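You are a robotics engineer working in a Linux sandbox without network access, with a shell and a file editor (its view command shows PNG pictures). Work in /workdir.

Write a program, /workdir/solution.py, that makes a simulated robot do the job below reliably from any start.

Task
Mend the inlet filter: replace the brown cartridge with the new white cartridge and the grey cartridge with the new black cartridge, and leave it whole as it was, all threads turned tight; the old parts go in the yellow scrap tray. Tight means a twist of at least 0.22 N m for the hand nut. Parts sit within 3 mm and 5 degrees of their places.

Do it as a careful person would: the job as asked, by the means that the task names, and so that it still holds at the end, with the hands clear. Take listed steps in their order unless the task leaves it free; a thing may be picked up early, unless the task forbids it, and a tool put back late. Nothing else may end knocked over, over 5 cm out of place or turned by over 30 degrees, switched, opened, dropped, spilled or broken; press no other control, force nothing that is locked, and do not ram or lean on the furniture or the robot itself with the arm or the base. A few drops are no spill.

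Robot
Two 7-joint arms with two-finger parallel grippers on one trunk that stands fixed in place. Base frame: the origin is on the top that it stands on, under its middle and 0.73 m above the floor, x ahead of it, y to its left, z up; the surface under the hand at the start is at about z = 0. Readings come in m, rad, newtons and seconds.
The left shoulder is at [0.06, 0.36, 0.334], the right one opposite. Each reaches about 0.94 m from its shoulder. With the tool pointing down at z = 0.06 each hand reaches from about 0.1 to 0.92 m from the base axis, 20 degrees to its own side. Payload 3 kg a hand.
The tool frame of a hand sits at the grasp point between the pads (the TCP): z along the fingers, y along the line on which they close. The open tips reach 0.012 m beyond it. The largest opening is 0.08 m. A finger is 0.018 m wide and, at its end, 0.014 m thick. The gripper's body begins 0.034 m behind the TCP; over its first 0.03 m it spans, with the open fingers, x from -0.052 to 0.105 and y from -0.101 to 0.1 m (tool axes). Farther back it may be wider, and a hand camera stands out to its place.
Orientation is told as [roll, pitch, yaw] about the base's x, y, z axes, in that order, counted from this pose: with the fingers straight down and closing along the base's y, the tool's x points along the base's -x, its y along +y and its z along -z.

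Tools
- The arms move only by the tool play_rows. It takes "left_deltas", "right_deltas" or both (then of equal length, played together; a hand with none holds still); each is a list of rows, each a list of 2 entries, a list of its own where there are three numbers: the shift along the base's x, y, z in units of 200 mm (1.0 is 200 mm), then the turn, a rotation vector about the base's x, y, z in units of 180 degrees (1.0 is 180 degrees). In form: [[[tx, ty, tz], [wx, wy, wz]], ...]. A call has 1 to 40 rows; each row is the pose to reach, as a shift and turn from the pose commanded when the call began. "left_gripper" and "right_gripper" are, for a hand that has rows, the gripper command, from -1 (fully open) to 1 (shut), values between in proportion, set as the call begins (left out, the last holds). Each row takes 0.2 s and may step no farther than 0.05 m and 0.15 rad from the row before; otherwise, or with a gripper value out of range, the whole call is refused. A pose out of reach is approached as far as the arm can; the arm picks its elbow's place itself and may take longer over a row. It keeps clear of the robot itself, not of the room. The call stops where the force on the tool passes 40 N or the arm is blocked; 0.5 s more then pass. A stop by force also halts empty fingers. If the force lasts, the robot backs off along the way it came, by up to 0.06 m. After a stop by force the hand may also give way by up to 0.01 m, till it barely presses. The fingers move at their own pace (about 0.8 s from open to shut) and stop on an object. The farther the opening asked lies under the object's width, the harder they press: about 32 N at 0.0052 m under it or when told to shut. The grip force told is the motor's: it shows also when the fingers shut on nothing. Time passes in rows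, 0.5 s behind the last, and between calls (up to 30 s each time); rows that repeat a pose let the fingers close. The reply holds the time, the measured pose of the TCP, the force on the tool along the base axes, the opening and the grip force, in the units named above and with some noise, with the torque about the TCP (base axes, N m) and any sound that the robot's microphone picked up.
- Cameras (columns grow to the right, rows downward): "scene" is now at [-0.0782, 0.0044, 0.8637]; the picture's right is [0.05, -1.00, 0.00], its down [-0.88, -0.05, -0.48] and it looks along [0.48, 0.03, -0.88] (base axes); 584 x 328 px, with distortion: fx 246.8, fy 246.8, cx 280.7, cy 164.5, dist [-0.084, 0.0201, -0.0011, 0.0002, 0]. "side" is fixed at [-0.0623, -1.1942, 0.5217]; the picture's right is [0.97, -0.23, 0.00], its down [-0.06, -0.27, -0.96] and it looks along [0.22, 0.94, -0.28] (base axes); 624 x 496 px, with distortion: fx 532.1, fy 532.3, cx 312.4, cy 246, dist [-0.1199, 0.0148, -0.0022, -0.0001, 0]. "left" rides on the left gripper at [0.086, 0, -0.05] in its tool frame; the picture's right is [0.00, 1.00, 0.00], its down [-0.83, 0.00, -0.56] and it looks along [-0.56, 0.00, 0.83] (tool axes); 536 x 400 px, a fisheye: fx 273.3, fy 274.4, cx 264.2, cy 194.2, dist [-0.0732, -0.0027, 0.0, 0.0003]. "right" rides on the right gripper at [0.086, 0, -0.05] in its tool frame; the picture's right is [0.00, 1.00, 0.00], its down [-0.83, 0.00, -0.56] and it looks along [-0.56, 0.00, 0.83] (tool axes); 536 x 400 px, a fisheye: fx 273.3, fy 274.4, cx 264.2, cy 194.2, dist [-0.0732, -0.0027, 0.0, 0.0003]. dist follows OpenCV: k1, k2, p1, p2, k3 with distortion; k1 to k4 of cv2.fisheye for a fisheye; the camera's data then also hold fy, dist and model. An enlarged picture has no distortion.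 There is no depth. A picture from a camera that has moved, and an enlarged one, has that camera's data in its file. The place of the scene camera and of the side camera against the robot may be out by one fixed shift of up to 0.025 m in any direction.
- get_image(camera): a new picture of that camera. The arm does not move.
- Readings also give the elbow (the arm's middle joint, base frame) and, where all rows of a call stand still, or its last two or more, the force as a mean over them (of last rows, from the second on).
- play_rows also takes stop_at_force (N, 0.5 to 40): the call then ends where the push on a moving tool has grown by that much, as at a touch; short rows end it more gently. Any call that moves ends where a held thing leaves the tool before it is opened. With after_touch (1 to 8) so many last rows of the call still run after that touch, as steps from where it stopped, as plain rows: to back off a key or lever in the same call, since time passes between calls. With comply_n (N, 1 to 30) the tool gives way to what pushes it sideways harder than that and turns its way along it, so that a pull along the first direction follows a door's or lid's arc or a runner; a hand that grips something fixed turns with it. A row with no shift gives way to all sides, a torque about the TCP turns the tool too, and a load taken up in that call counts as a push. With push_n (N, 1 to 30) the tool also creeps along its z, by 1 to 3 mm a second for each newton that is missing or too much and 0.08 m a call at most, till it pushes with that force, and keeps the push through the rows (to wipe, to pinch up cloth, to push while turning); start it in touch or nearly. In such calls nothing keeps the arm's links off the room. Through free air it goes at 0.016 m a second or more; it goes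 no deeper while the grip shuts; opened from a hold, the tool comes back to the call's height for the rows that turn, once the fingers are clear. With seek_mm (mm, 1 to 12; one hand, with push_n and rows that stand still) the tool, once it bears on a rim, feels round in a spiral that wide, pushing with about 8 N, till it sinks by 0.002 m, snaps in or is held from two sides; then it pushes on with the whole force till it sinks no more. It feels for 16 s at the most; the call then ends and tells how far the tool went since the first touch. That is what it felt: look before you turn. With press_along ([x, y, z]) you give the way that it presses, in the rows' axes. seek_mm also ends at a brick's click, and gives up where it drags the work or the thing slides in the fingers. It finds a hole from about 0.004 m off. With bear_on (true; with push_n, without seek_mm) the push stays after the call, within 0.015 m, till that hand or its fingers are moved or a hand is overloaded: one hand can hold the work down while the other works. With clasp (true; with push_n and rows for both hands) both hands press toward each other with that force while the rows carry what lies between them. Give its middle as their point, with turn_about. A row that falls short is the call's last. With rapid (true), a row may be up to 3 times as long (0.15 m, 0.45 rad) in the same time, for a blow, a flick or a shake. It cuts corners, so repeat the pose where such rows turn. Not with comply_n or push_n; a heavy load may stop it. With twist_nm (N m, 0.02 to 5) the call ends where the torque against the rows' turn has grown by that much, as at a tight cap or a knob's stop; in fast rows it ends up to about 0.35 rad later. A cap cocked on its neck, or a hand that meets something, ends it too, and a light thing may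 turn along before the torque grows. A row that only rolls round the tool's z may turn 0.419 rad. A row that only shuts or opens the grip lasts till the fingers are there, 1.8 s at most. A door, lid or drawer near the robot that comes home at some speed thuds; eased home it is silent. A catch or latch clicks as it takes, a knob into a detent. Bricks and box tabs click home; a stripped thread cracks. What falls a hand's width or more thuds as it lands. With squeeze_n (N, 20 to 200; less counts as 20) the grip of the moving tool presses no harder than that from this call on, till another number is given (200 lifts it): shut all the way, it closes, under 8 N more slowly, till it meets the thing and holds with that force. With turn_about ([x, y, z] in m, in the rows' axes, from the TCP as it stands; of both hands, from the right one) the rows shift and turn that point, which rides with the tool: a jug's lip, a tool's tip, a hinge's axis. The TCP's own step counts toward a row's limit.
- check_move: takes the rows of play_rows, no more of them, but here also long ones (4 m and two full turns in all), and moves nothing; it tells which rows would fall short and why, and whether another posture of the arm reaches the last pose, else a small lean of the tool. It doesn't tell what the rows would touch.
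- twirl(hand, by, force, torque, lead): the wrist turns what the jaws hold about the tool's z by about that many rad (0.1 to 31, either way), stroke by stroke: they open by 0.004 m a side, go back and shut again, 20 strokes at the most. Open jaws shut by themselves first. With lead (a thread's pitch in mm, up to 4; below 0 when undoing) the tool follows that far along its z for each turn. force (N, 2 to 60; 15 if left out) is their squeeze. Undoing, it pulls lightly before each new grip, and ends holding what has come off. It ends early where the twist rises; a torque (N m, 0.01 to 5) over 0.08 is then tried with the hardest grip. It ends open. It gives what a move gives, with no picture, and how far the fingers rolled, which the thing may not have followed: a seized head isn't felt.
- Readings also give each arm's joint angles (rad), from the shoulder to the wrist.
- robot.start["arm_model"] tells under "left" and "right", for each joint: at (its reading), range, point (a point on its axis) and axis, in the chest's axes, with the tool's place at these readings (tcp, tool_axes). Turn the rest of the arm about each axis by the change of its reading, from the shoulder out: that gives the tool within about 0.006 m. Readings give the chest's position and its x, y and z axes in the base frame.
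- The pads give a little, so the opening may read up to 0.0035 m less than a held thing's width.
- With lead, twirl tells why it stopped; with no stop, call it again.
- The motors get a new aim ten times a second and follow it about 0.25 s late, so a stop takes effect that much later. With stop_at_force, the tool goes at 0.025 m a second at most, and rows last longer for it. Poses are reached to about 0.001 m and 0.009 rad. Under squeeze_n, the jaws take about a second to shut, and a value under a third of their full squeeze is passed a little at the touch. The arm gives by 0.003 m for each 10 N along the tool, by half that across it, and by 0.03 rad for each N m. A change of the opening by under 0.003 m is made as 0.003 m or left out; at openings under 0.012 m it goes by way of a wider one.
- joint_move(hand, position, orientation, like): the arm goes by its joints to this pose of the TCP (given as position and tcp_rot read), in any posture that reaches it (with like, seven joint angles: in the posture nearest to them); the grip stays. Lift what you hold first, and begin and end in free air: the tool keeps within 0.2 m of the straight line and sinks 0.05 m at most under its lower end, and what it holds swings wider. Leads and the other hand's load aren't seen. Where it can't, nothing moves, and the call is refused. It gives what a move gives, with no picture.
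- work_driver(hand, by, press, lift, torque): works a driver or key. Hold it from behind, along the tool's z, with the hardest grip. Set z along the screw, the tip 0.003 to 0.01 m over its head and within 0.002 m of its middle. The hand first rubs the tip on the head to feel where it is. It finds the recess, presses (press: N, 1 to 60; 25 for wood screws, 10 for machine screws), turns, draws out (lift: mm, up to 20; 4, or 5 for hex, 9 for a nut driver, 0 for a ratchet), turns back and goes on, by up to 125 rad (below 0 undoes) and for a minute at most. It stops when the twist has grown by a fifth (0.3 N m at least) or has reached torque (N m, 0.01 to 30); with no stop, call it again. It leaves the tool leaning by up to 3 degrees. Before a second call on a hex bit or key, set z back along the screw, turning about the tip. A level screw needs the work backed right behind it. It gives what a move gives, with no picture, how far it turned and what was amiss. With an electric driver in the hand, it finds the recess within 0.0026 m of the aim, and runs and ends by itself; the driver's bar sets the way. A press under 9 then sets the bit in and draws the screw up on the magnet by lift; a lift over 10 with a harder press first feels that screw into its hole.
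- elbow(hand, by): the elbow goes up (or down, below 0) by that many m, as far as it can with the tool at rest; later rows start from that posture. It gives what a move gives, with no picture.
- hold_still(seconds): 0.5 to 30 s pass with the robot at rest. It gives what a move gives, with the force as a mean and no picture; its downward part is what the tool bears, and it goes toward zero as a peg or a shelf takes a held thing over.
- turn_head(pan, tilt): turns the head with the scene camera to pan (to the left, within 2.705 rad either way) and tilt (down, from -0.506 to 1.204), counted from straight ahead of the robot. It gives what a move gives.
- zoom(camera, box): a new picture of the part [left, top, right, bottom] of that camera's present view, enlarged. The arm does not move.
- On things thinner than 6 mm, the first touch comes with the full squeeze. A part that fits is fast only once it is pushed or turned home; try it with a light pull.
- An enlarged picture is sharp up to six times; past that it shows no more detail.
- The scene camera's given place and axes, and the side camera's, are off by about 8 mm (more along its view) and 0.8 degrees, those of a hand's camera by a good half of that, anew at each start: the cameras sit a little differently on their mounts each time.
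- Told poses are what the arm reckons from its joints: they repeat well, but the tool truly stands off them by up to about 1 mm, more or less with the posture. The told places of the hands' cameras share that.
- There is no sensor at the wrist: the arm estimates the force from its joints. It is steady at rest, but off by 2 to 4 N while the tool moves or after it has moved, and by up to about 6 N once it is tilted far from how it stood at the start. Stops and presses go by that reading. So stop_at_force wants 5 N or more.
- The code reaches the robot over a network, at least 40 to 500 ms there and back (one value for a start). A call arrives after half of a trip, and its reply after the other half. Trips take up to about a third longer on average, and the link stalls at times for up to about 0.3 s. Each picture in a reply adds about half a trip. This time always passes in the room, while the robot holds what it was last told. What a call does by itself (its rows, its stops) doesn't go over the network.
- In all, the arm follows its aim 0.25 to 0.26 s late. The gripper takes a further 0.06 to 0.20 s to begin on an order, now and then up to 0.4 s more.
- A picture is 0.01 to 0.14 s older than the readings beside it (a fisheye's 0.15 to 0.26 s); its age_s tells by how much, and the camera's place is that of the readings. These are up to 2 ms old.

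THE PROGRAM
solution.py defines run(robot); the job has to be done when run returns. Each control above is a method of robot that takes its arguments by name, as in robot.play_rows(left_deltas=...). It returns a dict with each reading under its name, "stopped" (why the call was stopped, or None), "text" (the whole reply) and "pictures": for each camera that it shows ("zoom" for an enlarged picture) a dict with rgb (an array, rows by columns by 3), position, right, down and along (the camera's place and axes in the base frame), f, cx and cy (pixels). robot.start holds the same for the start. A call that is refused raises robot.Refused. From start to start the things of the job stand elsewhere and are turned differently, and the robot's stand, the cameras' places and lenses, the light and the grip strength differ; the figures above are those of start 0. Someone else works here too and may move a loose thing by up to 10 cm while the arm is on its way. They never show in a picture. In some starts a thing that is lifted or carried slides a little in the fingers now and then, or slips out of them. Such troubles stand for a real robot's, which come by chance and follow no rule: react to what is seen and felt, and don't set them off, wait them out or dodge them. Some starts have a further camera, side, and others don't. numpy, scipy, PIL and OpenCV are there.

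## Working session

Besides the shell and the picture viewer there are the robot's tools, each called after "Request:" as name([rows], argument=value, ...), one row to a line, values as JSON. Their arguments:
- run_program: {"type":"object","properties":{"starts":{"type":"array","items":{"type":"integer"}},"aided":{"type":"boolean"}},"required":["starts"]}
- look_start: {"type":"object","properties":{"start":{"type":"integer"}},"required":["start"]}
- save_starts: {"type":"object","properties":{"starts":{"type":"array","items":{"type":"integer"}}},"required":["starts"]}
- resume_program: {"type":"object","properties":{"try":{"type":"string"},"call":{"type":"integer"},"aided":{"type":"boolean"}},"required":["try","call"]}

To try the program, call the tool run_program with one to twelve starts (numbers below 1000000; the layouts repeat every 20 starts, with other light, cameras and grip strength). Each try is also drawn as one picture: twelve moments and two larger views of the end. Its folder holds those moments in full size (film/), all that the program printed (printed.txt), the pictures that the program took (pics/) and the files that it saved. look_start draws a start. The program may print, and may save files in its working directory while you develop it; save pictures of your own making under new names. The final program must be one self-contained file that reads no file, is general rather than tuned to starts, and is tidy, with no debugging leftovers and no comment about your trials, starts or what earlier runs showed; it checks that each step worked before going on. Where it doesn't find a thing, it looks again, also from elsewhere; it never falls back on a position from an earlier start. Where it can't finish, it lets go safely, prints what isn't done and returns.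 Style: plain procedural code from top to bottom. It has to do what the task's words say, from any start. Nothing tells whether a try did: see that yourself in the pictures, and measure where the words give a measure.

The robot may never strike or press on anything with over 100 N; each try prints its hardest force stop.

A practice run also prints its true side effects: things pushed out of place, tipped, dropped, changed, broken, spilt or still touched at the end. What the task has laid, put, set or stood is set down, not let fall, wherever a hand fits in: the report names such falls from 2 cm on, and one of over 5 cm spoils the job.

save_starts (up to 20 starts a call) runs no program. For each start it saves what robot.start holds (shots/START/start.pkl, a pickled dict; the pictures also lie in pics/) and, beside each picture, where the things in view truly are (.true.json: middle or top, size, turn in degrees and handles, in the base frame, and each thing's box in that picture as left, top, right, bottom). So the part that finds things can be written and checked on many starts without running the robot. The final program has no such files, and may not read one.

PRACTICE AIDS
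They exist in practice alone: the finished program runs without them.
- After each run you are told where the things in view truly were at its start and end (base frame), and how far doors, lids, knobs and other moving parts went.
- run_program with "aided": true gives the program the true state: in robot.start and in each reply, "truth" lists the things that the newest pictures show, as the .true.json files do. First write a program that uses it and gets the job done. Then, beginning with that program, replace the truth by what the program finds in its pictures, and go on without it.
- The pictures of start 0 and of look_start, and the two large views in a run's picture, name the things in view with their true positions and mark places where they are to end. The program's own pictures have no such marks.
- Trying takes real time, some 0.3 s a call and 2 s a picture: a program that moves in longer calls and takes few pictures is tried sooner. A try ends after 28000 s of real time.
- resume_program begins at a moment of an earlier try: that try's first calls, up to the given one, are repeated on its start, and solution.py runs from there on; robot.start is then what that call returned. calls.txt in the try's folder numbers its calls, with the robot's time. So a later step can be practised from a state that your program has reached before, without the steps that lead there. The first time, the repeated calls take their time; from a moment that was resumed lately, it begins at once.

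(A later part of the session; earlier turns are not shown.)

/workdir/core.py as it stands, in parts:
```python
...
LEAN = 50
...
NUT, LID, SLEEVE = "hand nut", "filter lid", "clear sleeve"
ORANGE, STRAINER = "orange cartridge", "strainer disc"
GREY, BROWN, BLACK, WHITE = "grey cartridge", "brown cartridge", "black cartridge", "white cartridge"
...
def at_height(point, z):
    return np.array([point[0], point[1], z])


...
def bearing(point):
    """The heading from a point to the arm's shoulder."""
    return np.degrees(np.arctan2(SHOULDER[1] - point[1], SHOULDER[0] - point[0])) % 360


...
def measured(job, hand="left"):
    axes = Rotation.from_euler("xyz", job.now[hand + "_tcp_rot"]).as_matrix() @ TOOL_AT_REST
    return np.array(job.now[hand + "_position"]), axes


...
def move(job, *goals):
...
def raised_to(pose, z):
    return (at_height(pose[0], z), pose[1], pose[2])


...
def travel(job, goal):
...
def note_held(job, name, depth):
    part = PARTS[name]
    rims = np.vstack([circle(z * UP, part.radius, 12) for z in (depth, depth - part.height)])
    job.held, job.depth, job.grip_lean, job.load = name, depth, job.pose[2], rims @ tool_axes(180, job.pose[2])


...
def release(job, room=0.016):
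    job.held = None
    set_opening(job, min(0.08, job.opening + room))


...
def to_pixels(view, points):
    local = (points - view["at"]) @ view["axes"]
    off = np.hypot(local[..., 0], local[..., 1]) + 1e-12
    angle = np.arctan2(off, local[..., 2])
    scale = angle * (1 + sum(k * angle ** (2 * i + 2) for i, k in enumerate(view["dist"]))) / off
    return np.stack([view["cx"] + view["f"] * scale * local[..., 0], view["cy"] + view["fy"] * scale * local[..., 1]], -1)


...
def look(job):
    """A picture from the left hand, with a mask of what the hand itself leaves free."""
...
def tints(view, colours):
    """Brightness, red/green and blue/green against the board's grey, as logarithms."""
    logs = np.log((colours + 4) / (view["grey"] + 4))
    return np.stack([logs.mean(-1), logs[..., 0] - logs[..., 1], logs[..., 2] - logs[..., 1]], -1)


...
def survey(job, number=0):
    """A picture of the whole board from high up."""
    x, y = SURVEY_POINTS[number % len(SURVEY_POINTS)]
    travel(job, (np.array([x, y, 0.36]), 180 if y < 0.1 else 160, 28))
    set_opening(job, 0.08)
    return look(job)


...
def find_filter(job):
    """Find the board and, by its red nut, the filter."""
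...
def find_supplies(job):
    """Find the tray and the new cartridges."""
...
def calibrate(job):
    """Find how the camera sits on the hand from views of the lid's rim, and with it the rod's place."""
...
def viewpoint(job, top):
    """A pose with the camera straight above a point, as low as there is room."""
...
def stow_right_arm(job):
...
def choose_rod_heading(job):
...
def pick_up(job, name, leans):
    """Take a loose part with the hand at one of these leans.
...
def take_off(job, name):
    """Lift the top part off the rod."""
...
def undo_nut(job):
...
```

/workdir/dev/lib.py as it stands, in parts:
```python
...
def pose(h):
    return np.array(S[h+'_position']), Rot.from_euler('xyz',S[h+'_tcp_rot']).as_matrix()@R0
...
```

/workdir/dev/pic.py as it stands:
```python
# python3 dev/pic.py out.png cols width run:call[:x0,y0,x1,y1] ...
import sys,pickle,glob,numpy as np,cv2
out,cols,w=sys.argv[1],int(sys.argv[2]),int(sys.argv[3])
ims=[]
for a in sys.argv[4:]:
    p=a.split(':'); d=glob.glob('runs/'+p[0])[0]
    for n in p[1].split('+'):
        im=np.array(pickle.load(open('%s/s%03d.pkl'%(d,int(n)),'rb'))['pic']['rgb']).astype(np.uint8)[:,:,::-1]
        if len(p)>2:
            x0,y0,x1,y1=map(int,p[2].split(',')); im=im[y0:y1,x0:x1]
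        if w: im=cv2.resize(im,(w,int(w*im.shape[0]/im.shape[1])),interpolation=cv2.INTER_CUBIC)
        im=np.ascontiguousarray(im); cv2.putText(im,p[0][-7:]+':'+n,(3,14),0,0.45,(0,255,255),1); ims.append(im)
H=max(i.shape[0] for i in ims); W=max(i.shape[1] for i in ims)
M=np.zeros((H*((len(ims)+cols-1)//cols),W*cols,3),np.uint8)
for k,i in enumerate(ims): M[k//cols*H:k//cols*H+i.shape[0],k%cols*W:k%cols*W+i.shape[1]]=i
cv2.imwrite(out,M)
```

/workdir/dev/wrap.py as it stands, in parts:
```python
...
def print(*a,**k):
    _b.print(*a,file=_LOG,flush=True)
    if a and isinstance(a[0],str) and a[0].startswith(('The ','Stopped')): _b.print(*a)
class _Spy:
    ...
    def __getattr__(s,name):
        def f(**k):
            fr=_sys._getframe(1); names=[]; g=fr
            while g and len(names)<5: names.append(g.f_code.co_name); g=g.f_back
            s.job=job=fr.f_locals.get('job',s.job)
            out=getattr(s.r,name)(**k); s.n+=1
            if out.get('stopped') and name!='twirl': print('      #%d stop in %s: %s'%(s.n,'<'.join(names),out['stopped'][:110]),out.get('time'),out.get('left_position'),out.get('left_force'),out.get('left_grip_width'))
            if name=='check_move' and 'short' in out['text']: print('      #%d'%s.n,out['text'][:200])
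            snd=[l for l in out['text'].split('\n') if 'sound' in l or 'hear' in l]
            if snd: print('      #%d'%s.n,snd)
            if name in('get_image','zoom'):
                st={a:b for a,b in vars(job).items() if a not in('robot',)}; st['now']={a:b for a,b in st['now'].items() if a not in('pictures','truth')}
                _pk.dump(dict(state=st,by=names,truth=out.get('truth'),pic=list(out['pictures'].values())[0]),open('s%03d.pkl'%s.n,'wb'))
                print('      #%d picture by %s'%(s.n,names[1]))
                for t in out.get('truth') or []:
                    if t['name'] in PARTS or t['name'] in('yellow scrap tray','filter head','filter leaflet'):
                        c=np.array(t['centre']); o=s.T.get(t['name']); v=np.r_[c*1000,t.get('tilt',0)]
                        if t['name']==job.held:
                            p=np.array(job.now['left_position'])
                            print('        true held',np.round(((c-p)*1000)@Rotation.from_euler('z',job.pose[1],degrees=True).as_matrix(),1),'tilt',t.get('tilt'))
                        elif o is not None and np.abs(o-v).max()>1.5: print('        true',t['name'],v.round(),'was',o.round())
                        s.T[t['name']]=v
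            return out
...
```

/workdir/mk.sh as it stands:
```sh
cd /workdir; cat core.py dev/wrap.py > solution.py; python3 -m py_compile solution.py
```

```bash
cd /workdir && L=runs/021_start7/log.txt; grep "spot" $L | awk '{k=$2" "$3; a[k]=a[k]" "$4":"$NF} END{for(k in a)print k,a[k]}' | cut -c1-250; grep -c "tray None" $L; grep -A45 "STEP orange cartridge rod" $L | grep -v "picture by\|spot\|tray" | cut -c1-220; grep -A22 "STEP clear sleeve rod" $L | grep -v "spot\|tray"| cut -c1-220; tail -32 runs/021_start7/calls.txt | head -8
```

```text
orange cartridge  0.012:0.8 0.012:0.79 0.012:0.81 0.012:0.81 0.012:0.81 0.012:0.79 0.012:0.78 0.48:0.92
clear sleeve  0.012:0.22 0.12:0.32 0.012:0.25 0.12:0.36 0.012:0.25 0.12:0.36 0.012:0.24 0.12:0.39 0.012:0.24 0.12:0.36 0.012:0.24 0.12:0.34 0.012:0.23 0.12:0.42 0.012:0.31 0.012:0.31 0.012:0.32 0.12:0.52 0.12:0.52 0.12:0.53 0.48:0.41 0.12:0.43 0.12:0
hand nut  0.012:0.93 0.012:0.93 0.012:0.93 0.012:0.93 0.012:0.93 0.012:0.93 0.012:0.93 0.012:0.93 0.012:0.93 0.012:0.93 0.012:0.93 0.012:0.93 0.012:0.93 0.012:0.93 0.012:0.93 0.012:0.93 0.012:0.94 0.012:0.93
black cartridge  0.48:0.87 0.012:0.82 0.012:0.8 0.012:0.79 0.012:0.79 0.012:0.78 0.012:0.8 0.012:0.78 0.012:0.78 0.012:0.8
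white cartridge  0.48:0.98 0.012:0.96 0.012:0.95 0.012:0.95 0.012:0.96 0.012:0.96 0.012:0.96 0.012:0.95 0.012:0.96
strainer disc  0.012:0.46 0.012:0.48 0.012:0.46 0.012:0.45 0.012:0.44
filter lid  0.012:0.9 0.012:0.89 0.012:0.89 0.012:0.9 0.012:0.9 0.012:0.9 0.012:0.89 0.012:0.89 0.012:0.9 0.012:0.9 0.012:0.9 0.012:0.89 0.012:0.9 0.012:0.89 0.012:0.9 0.012:0.89 0.012:0.89
0
STEP orange cartridge rod 777.3
   pick orange cartridge [ 0.1768 -0.2075  0.029 ] (180, 50)
   grip orange cartridge 806.1 [0.1768, -0.2075, 0.0286] 0.0434 32.8
      #244 stop in play<move<pick_up<transfer<run: stopped in row 4 (left hand): the held thing left the tool; the commanded pose is now the measured one 807.4 [0.1769, -0.207, 0.0592] [1.6, -1.9, -0.3] 0.0226
The orange cartridge: it left the fingers. Trying again.
   rod orange cartridge 0.123 [271.7  24.4 155. ] 4.94 0.86 top [0.2 1.1] 21.94 0.52 0.0
   rod orange cartridge 0.16099999999999998 [271.7  24.4 155. ] 4.94 0.86 top [0.2 0.9] 21.17 0.38 0.01
   rod orange cartridge 0.123 [272.   24.2 155. ] 4.99 0.9 top [ 0.4 -0.5] 20.46 0.89 0.0
   rod orange cartridge 0.16099999999999998 [272.   24.2 155. ] 4.99 0.9 top [0.1 1.8] 22.01 0.33 0.01
   rod orange cartridge 0.123 [271.4  24.5 155. ] 4.73 0.85 top [ 0.4 -0.8] 20.81 0.9 0.0
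   rod orange cartridge 0.16099999999999998 [271.4  24.5 155. ] 4.73 0.85 top [-1.3  3.4] 20.85 0.36 0.01
   pick orange cartridge [ 0.1767 -0.2073  0.029 ] (180, 50)
   grip orange cartridge 856.7 [0.1764, -0.2068, 0.0293] 0.0434 32.3
        true held [-0.7 -0.5 -7.2] tilt 0
   in hand orange cartridge [-0.93  0.26] -0.08 0.69 0.0434 32.1
   left 0.0 [0.3, -1.3, -1.8]
        true orange cartridge [272.  25. 113.   0.] was [272.  24. 182.   0.]
   rod orange cartridge 0.123 [271.2  24.6 155. ] 4.92 0.66 top [0.3 0.4] 22.14 0.68 1.0
STEP clear sleeve rod 875.6
STEP clear sleeve rod 875.6
      #281 picture by survey
      #284 picture by locate
      #286 picture by locate
      #288 picture by locate
      #291 picture by survey
      #293 picture by locate
      #295 picture by locate
      #297 picture by locate
      #300 picture by survey
The clear sleeve: the arm fell short. Trying again.
402 1179.5 s play_rows
403 1179.8 s get_image
404 1185.6 s play_rows
405 1185.9 s get_image
406 1190.4 s play_rows
407 1190.6 s get_image
408 1194.0 s play_rows
409 1194.4 s get_image
```

```bash
cd /workdir && L=runs/021_start7/log.txt; grep -A40 "STEP clear sleeve rod" $L | grep "sleeve\|#" | cut -c1-150 | head -34; grep "park clear" $L; python3 dev/pic.py v/a.png 3 0 021_start7:281+284+286+288+293+297
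```

```text
STEP clear sleeve rod 875.6
      #281 picture by survey
   spot clear sleeve 0.012 [0.206 0.262 0.102] 0.32
      #284 picture by locate
   spot clear sleeve 0.12 [0.21  0.262 0.102] 0.52
      #286 picture by locate
   spot clear sleeve 0.12 [0.21  0.262 0.102] 0.52
      #288 picture by locate
   spot clear sleeve 0.12 [0.21  0.262 0.102] 0.53
      #291 picture by survey
   spot clear sleeve 0.48 [ 0.302 -0.018  0.102] 0.41
      #293 picture by locate
   spot clear sleeve 0.12 [ 0.237 -0.019  0.102] 0.43
      #295 picture by locate
   spot clear sleeve 0.12 [0.236 0.07  0.102] 0.29
      #297 picture by locate
   spot clear sleeve 0.12 [0.239 0.068 0.102] 0.44
      #300 picture by survey
   spot clear sleeve 0.48 [ 0.348 -0.192  0.102] 0.81
The clear sleeve: the arm fell short. Trying again.
      #306 picture by look_at_rod
   rod clear sleeve 0.13 [271.7  24.6 155. ] 4.87 0.76 top [-0.2  1.9] 26.84 0.37 0.22
   rod clear sleeve 0.136 [271.7  24.6 155. ] 4.87 0.76 top [-0.4 -1.3] 28.69 0.34 0.31
      #308 picture by look_at_rod
   rod clear sleeve 0.13 [272.2  25.4 155. ] 4.96 0.69 top [2.5 3.3] 25.84 0.42 0.25
   rod clear sleeve 0.136 [272.2  25.4 155. ] 4.96 0.69 top [-2.1  1.4] 26.19 0.37 0.24
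      #310 picture by look_at_rod
   rod clear sleeve 0.13 [270.7  24.1 155. ] 4.54 0.56 top [1.8 3.2] 27.72 0.32 0.18
   rod clear sleeve 0.136 [270.7  24.1 155. ] 4.54 0.56 top [-2.4  4.4] 25.74 0.46 0.26
      #313 picture by survey
      #316 picture by locate
   spot clear sleeve 0.12 [ 0.384 -0.306  0.106] 0.31
      #318 picture by locate
   spot clear sleeve 0.12 [ 0.434 -0.245  0.102] 0.33
   park clear sleeve [0.198 0.206 0.097] (130, np.float64(50.0))
```

View /workdir/v/a.png

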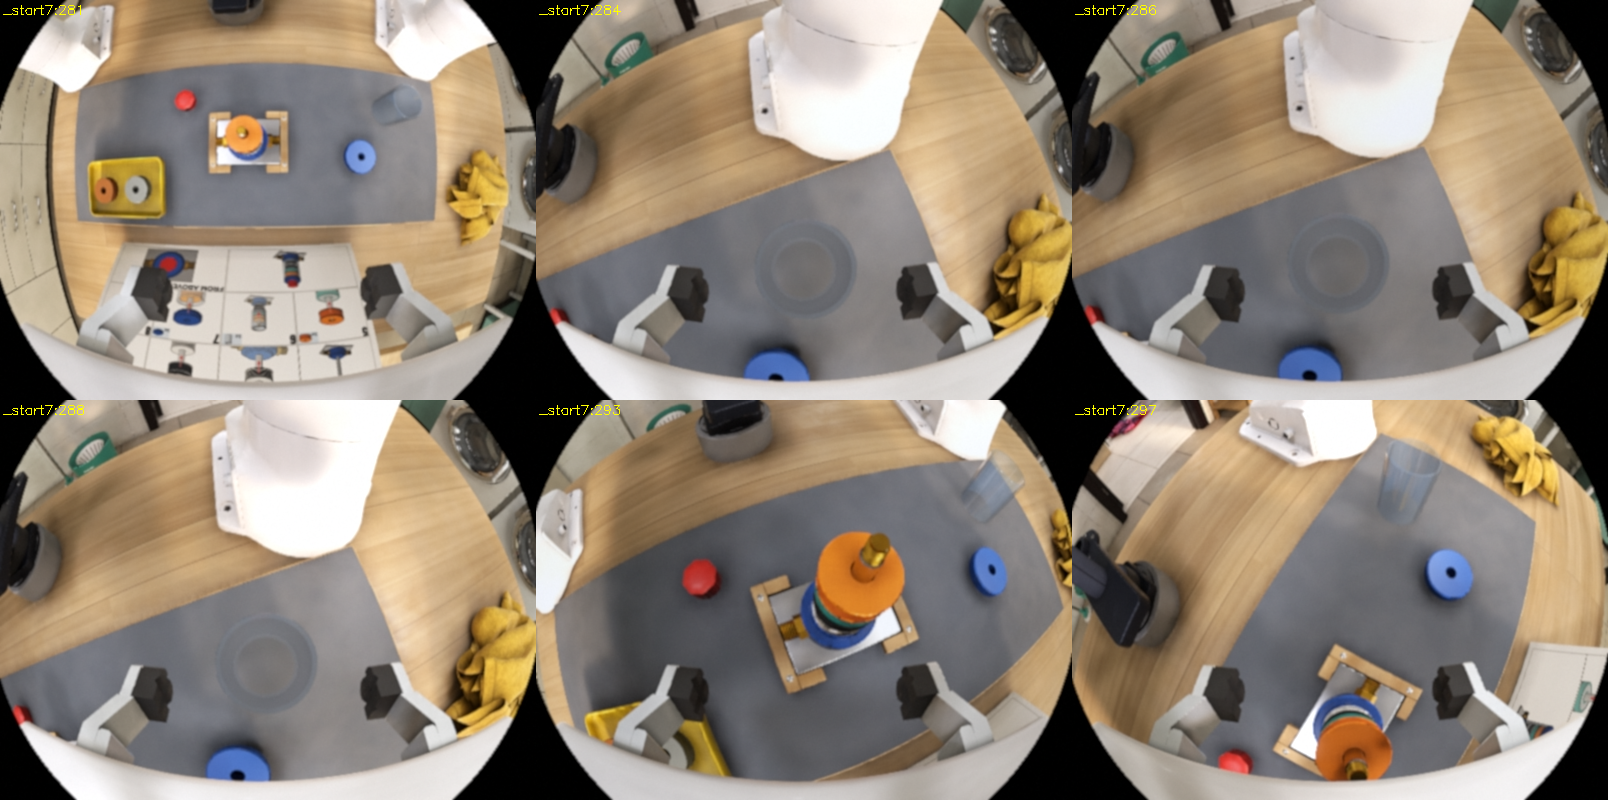

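```bash
cd /workdir && cat > dev/sl.py <<'E'
import sys; sys.path.insert(0,'.')
import pickle,glob,numpy as np,cv2
from core import *
import core
class R:
    def __init__(s,p): s.p=p
    def get_image(s,**k): return {'pictures':{'left':s.p}}
def load(f):
    d=pickle.load(open(f,'rb')); job=SimpleNamespace(**{**dict(felt=[],blocked=[]),**d['state']}); job.robot=R(d['pic'])
    if job.held and not hasattr(job,'load'):
        p=job.pose; job.pose=(p[0],p[1],job.grip_lean); note_held(job,job.held,job.depth); job.pose=p
    return d,job,look(job),{t['name']:t for t in d['truth'] or []}
def sleeve_shots():
    out=[]
    for f in sorted(glob.glob('runs/0[12]*/s*.pkl')):
        d=pickle.load(open(f,'rb'))
        T={t['name']:t for t in d['truth'] or []}
        if SLEEVE in T and abs(T[SLEEVE]['centre'][2]-0.057)<0.002 and d['state']['held']!=SLEEVE and 'stack' in d['state'] and 'leaflet' in d['state']:
            c=np.array(T[SLEEVE]['centre']); p=np.array(d['pic']['position']); out.append((f,d['by'][1],np.linalg.norm((c-p)[:2])))
    return out
if __name__=='__main__':
    S=sleeve_shots(); pickle.dump(S,open('dev/sleeve.pkl','wb')); print(len(S))
    ims=[]; seen=set()
    for f,by,dist in S:
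        run=f.split('/')[1]; kind='top' if dist<0.02 else 'obl' if by in('survey','look_at_rod') else None
        if kind is None or (run,kind) in seen or run[:3]<'019': continue
        d,job,v,T=load(f); c=np.array(T[SLEEVE]['centre']); px=to_pixels(v,c).astype(int)
        if not(60<px[0]<476 and 60<px[1]<300): continue
        seen.add((run,kind))
        t=tints(v,cv2.GaussianBlur(v['rgb'].astype(np.float32),(0,0),1.2)); sl=np.s_[px[1]-60:px[1]+60,px[0]-60:px[0]+60]
        b=np.clip(128+(t[...,2]-t[...,1])[sl]*700,0,255).astype(np.uint8)
        a=np.clip(v['rgb'][sl][...,::-1],0,255).astype(np.uint8)
        ims.append(np.vstack([a,np.dstack([b]*3)]))
    while len(ims)%9: ims.append(ims[0]*0)
    cv2.imwrite('v/a.png',cv2.resize(np.vstack([np.hstack(ims[k:k+9]) for k in range(0,len(ims),9)]),None,fx=1.3,fy=1.3))
E
python3 dev/sl.py
```

```text
573
```

View /workdir/v/a.png

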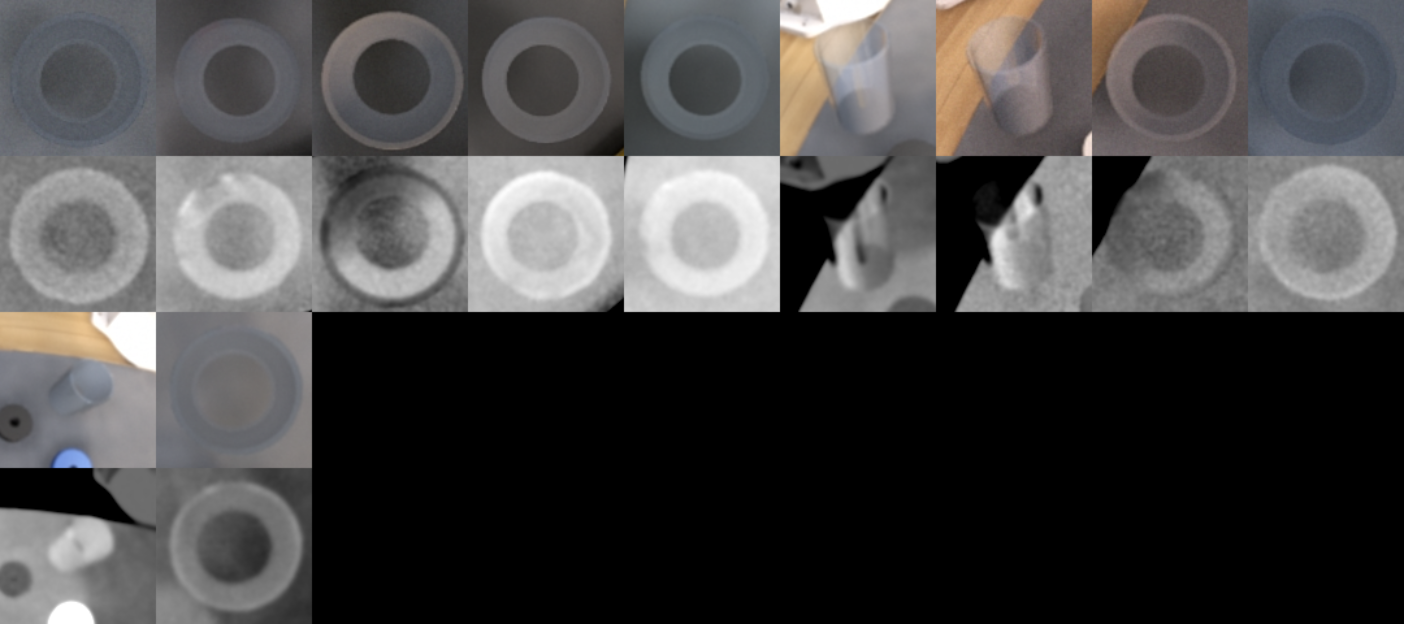

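```bash
cd /workdir && cat > dev/drop.py <<'E'

def run(robot):
    job = SimpleNamespace(robot=robot, now=robot.start, mount=np.zeros(6), grey=None, board=None, leaflet=None, rod=None,
                          tray=None, loose={}, stack=[BROWN, GREY, STRAINER, ORANGE, SLEEVE, LID, NUT],
                          felt=[], blocked=[], held=None, load=None, opening=0.08, depth=0.0, grip_lean=0, rod_heading=100)
    job.aim = measured(job)
    job.pose = (job.aim[0], 180 + np.degrees(job.now["left_tcp_rot"][2]), 0)
    stow_right_arm(job); find_filter(job); calibrate(job); find_supplies(job); choose_rod_heading(job)
    rng=np.random.default_rng(int(job.rod[0]*1e6))
    for name in (NUT, LID, SLEEVE, ORANGE, STRAINER, GREY, BROWN, WHITE, BLACK):
        try:
            if name==NUT: undo_nut(job)
            elif name in job.stack: take_off(job,name)
            else: pick_up(job,name,[LEAN])
            for _ in range(300):
                p=job.rod+[rng.uniform(-.07,.09),rng.uniform(-.2,.3),0]; p[2]=0.19
                if np.linalg.norm((p-job.rod)[:2])>0.1 and all(np.linalg.norm((p-q)[:2])>0.08 for q in job.loose.values()): break
            lean=(55 if name==NUT else -20) if rng.random()<TILTED else job.pose[2]
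            h=10*round(bearing(p)/10)+rng.uniform(-40,40)
            if lean!=job.pose[2]: p[2]=0.07 if name!=SLEEVE else 0.09
            if lean!=job.pose[2] and p[1]<job.rod[1]+0.17 and p[1]>job.rod[1]-0.17: p[2]=0.2
            move(job,raised_to(job.pose,0.25),(at_height(p,0.25),h,lean),(p,h,lean))
            release(job); move(job,raised_to(job.pose,0.25))
            v=survey(job); T={t['name']:t for t in _last[0]}
            print('DROP',name,'from',p.round(3),'tilted',lean!=job.grip_lean,'->',T.get(name,{}).get('centre'),T.get(name,{}).get('tilt'))
            if name in T:
                c=np.array(T[name]['centre']); job.loose[name]=c+[0,0,0.025]
                travel(job,viewpoint(job,c+[0,0,0.02])); look(job)
        except (Slipped,Stuck) as e:
            print('DROP failed',name,e); job.held=None
    for k in (0,1,2): survey(job,k)
TILTED=0.6
_last=[None]
_look=look
def look(job):
    g=job.robot.get_image
    class W:
        def get_image(s,**k):
            o=g(**k); _last[0]=o.get('truth'); return o
    r=job.robot; job.robot=W()
    try: return _look(job)
    finally: job.robot=r
E
cat core.py dev/drop.py dev/wrap.py | sed "s/s.job=job=fr.f_locals.get('job',s.job)/s.job=job=fr.f_locals.get('job',s.job) if s.job is None else s.job/" > solution.py; python3 -m py_compile solution.py
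```

```text
(no output)
```

Request:
run_program(starts=[1,8], aided=true)

```text
start 1: the program ran to its end; ended at 655 s after 179 calls; force stops 0; side effects: wf spent was dropped, not set down; wf clogged was dropped, not set down; picture: runs/022_start1/film.png
truly, at the start (base frame, m): white cartridge middle [0.312, 0.15, 0.023], turned 66.0 degrees; black cartridge middle [0.437, 0.294, 0.023], turned -30.0 degrees; strainer disc middle [0.322, 0.025, 0.097], turned -90.0 degrees; orange cartridge middle [0.322, 0.025, 0.113], turned -90.0 degrees; clear sleeve middle [0.322, 0.025, 0.085], turned -90.0 degrees; filter lid middle [0.322, 0.025, 0.133], turned -90.0 degrees; hand nut middle [0.322, 0.025, 0.153], turned -90.0 degrees; brown cartridge middle [0.322, 0.025, 0.057], turned -90.0 degrees; grey cartridge middle [0.322, 0.025, 0.079], turned -90.0 degrees; scrap tray top [0.392, -0.195, 0.016], turned -90.0 degrees; filter leaflet middle [0.59, 0.027, 0.133], turned -91.0 degrees; small yellow t-shirt middle [0.407, 0.529, 0.028], its own corners (two of the hem, then the upper outer ends) [[0.344, 0.547, 0.002], [0.373, 0.46, 0.002], [0.403, 0.433, 0.001], [0.363, 0.611, 0.001]], the middle of its top edge [0.507, 0.508, 0.002], 20% lying open; filter head middle [0.322, 0.025, 0.084], turned -90.0 degrees; yellow scrap tray middle [0.392, -0.195, 0.023], turned -90.0 degrees
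truly, at the end (base frame, m): white cartridge middle [0.359, 0.223, 0.035], turned 53.0 degrees; black cartridge middle [0.301, 0.307, 0.023], turned -146.0 degrees; strainer disc middle [0.445, 0.095, 0.019], turned -17.0 degrees; orange cartridge middle [0.282, -0.134, 0.022], turned -83.0 degrees; clear sleeve middle [0.249, -0.042, 0.04], turned -144.0 degrees; filter lid middle [0.659, 0.275, 0.009], turned -68.0 degrees; hand nut middle [0.382, -0.153, 0.033], turned 143.0 degrees; brown cartridge middle [0.301, 0.202, 0.023], turned -92.0 degrees; grey cartridge middle [0.363, -0.057, 0.028], turned 173.0 degrees; scrap tray top [0.393, -0.195, 0.016], turned -90.0 degrees; filter head middle [0.322, 0.025, 0.084], turned -89.0 degrees; yellow scrap tray middle [0.393, -0.195, 0.023], turned -90.0 degrees; grey work board middle [0.322, 0.025, 0.011], turned -90.0 degrees; filter leaflet middle [0.59, 0.027, 0.133], turned -91.0 degrees
truly, parts that move: teal gift box inner wall turns from 90 (shut) to 0 (open) degrees: -0 at the start, -0 to -0 on the way, -0 at the end

start 8: the program ran to its end; ended at 553 s after 156 calls; force stops 0; side effects: none; picture: runs/022_start8/film.png
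truly, at the start (base frame, m): white cartridge middle [0.312, 0.132, 0.023], turned -53.0 degrees; black cartridge middle [0.438, 0.325, 0.023], turned -162.0 degrees; strainer disc middle [0.322, 0.025, 0.097], turned -90.0 degrees; orange cartridge middle [0.322, 0.025, 0.113], turned -90.0 degrees; clear sleeve middle [0.322, 0.025, 0.085], turned -90.0 degrees; filter lid middle [0.322, 0.025, 0.133], turned -90.0 degrees; hand nut middle [0.322, 0.025, 0.153], turned -90.0 degrees; brown cartridge middle [0.322, 0.025, 0.057], turned -90.0 degrees; grey cartridge middle [0.322, 0.025, 0.079], turned -90.0 degrees; scrap tray top [0.392, -0.195, 0.016], turned -90.0 degrees; filter leaflet middle [0.582, 0.054, 0.133], turned -90.0 degrees; yellow scrap tray middle [0.392, -0.195, 0.023], turned -90.0 degrees; small yellow t-shirt middle [0.407, 0.529, 0.028], its own corners (two of the hem, then the upper outer ends) [[0.344, 0.547, 0.002], [0.373, 0.46, 0.002], [0.403, 0.433, 0.001], [0.363, 0.611, 0.001]], the middle of its top edge [0.507, 0.508, 0.002], 20% lying open; blue handkerchief middle [0.851, 0.403, 0.071], its own corners [[0.791, 0.281, 0.071], [0.968, 0.34, 0.071], [0.91, 0.519, 0.071], [0.733, 0.46, 0.071]], 100% lying open; filter head middle [0.322, 0.025, 0.084], turned -90.0 degrees
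truly, at the end (base frame, m): white cartridge middle [0.226, -0.208, 0.023], turned -84.0 degrees; black cartridge middle [0.469, 0.067, 0.021], turned 110.0 degrees; strainer disc middle [0.321, 0.025, 0.097], turned -88.0 degrees; orange cartridge middle [0.281, 0.165, 0.022], turned -80.0 degrees; clear sleeve middle [0.387, -0.084, 0.057], turned -41.0 degrees; filter lid middle [0.353, 0.22, 0.021], turned -36.0 degrees; hand nut middle [0.241, -0.128, 0.023], turned -93.0 degrees; brown cartridge middle [0.322, 0.025, 0.057], turned -90.0 degrees; grey cartridge middle [0.322, 0.025, 0.079], turned -88.0 degrees; scrap tray top [0.392, -0.195, 0.016], turned -90.0 degrees; filter head middle [0.322, 0.025, 0.084], turned -90.0 degrees; yellow scrap tray middle [0.392, -0.195, 0.023], turned -90.0 degrees; grey work board middle [0.322, 0.025, 0.011], turned -90.0 degrees; filter leaflet middle [0.582, 0.054, 0.133], turned -90.0 degrees
truly, parts that move: teal gift box left front ear turns from 90 (shut) to 0 (open) degrees: -0 at the start, -0 to -0 on the way, -0 at the end; teal gift box front wall turns from 90 (shut) to 0 (open) degrees: -0 at the start, -0 to -0 on the way, -0 at the end; teal gift box wall top turns from 90 (shut) to 0 (open) degrees: -0 at the start, -0 to -0 on the way, -0 at the end
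```

```bash
cd /workdir && sh mk.sh; grep -h "DROP" runs/022_start{1,8}/log.txt | cut -c1-150; grep -A12 "DROP clear" runs/022_start8/log.txt | grep "rod" | cut -c1-150; grep -A6 "DROP orange" runs/022_start8/log.txt | grep "rod" | cut -c1-150; N=$(grep "picture by run" runs/022_start1/log.txt | sed 's/.*#//; s/ .*//' | paste -sd+); echo $N; grep "by survey" runs/022_start1/log.txt | tail -3;  python3 dev/pic.py v/a.png 5 0 022_start1:$N:138,110,398,330
```

```text
DROP hand nut from [ 0.361 -0.146  0.07 ] tilted True -> [0.381, -0.153, 0.033] 90
DROP failed filter lid the arm fell short
DROP clear sleeve from [ 0.302 -0.116  0.2  ] tilted True -> [0.249, -0.042, 0.04] 90
DROP orange cartridge from [ 0.275 -0.141  0.19 ] tilted False -> [0.282, -0.134, 0.022] 0
DROP strainer disc from [0.408 0.095 0.2  ] tilted True -> [0.445, 0.095, 0.019] 0
DROP grey cartridge from [ 0.395 -0.066  0.2  ] tilted True -> [0.363, -0.057, 0.028] 167
DROP failed brown cartridge the arm fell short
DROP white cartridge from [0.359 0.223 0.07 ] tilted True -> [0.359, 0.223, 0.035] 90
DROP black cartridge from [0.302 0.306 0.19 ] tilted False -> [0.301, 0.307, 0.023] 0
DROP hand nut from [ 0.253 -0.15   0.07 ] tilted True -> [0.241, -0.128, 0.023] 0
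DROP filter lid from [0.359 0.222 0.19 ] tilted False -> [0.353, 0.22, 0.021] 0
DROP clear sleeve from [ 0.386 -0.085  0.19 ] tilted False -> [0.387, -0.084, 0.057] 0
DROP failed orange cartridge the arm fell short
DROP failed strainer disc the arm fell short
DROP failed grey cartridge it does not show on the rod
DROP failed brown cartridge it does not show on the rod
DROP failed white cartridge the arm fell short
DROP failed black cartridge the arm fell short
   rod orange cartridge 0.123 [321.3  24.4 155. ] 5.03 0.8 top [-0.1  0.7] 22.18 0.64 1.0
   rod grey cartridge 0.09 [321.5  24.4 155. ] 4.96 0.74 top [ 1.  -1.5] 23.01 0.56 0.47
   rod grey cartridge 0.16299999999999998 [321.5  24.4 155. ] 4.96 0.74 top [-1.7 -1.8] 23.78 0.43 0.4
Traceback (most recent call last):
  File "/workdir/dev/pic.py", line 8, in <module>
    im=np.array(pickle.load(open('%s/s%03d.pkl'%(d,int(n)),'rb'))['pic']['rgb']).astype(np.uint8)[:,:,::-1]
                                                   ~~~^^^
ValueError: invalid literal for int() with base 10: ''
```

View /workdir/v/a.png

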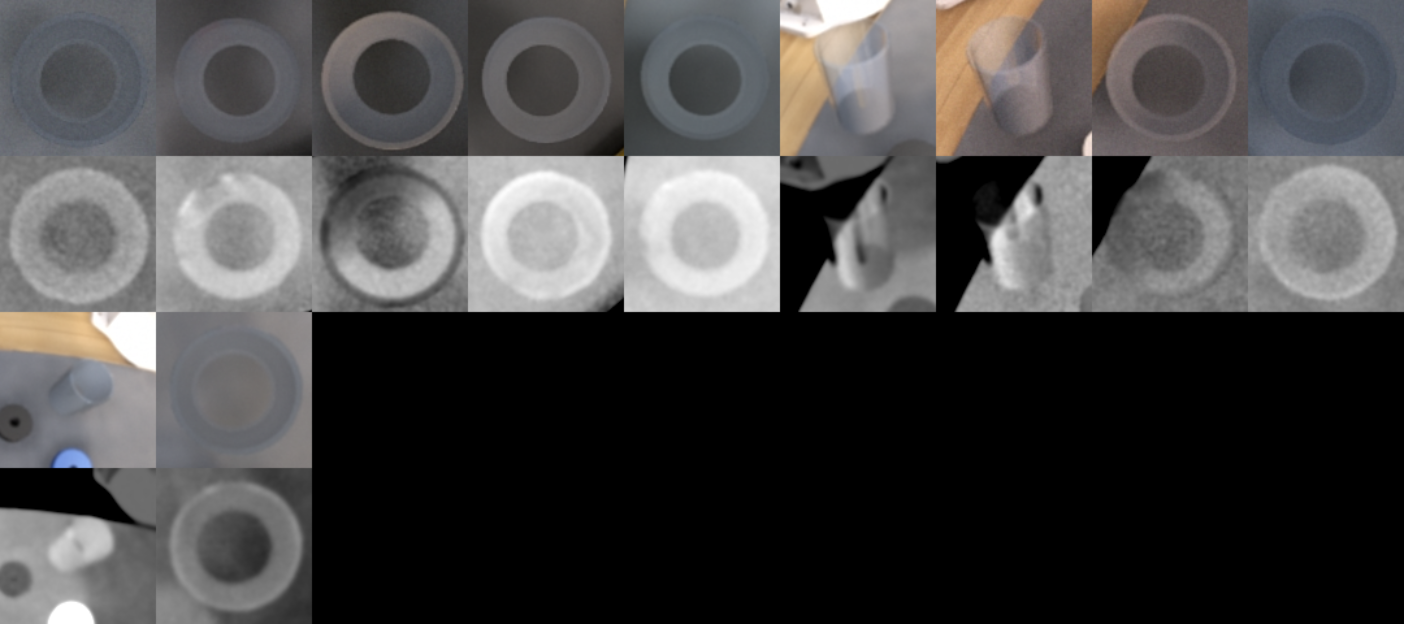

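```bash
cd /workdir && python3 - <<'E'
import sys; sys.path.insert(0,'dev')
from sl import *
ims=[]
for f in sorted(glob.glob('runs/022_start1/s*.pkl')):
    d=pickle.load(open(f,'rb'))
    if d['by'][2:3]==['run'] or d['by'][3:4]==['run'] and 'survey' not in d['by'] and 'take_off' not in d['by'] and 'calibrate' not in d['by'] and 'pick_up' not in d['by']:
        print(f[-8:-4],d['by'],end='; '); ims.append(np.array(d['pic']['rgb'],np.uint8)[160:360,168:368,::-1])
last=np.array(d['pic']['rgb'],np.uint8)[:,:,::-1]
fs=sorted(glob.glob('runs/022_start1/s*.pkl'))
last=np.array(pickle.load(open(fs[-3],'rb'))['pic']['rgb'],np.uint8)[:,:,::-1]; print(fs[-3])
ims=(ims+[ims[0]*0]*8)[:8]
cv2.imwrite('v/a.png',np.hstack([np.vstack([np.hstack(ims[:4]),np.hstack(ims[4:])]),last]))
E
```

```text
s037 ['get_image', 'look', 'look', 'run', 'run']; s060 ['get_image', 'look', 'look', 'run', 'run']; s075 ['get_image', 'look', 'look', 'run', 'run']; s091 ['get_image', 'look', 'look', 'run', 'run']; s106 ['get_image', 'look', 'look', 'run', 'run']; s134 ['get_image', 'look', 'look', 'run', 'run']; s170 ['get_image', 'look', 'look', 'run', 'run']; runs/022_start1/s173.pkl
```

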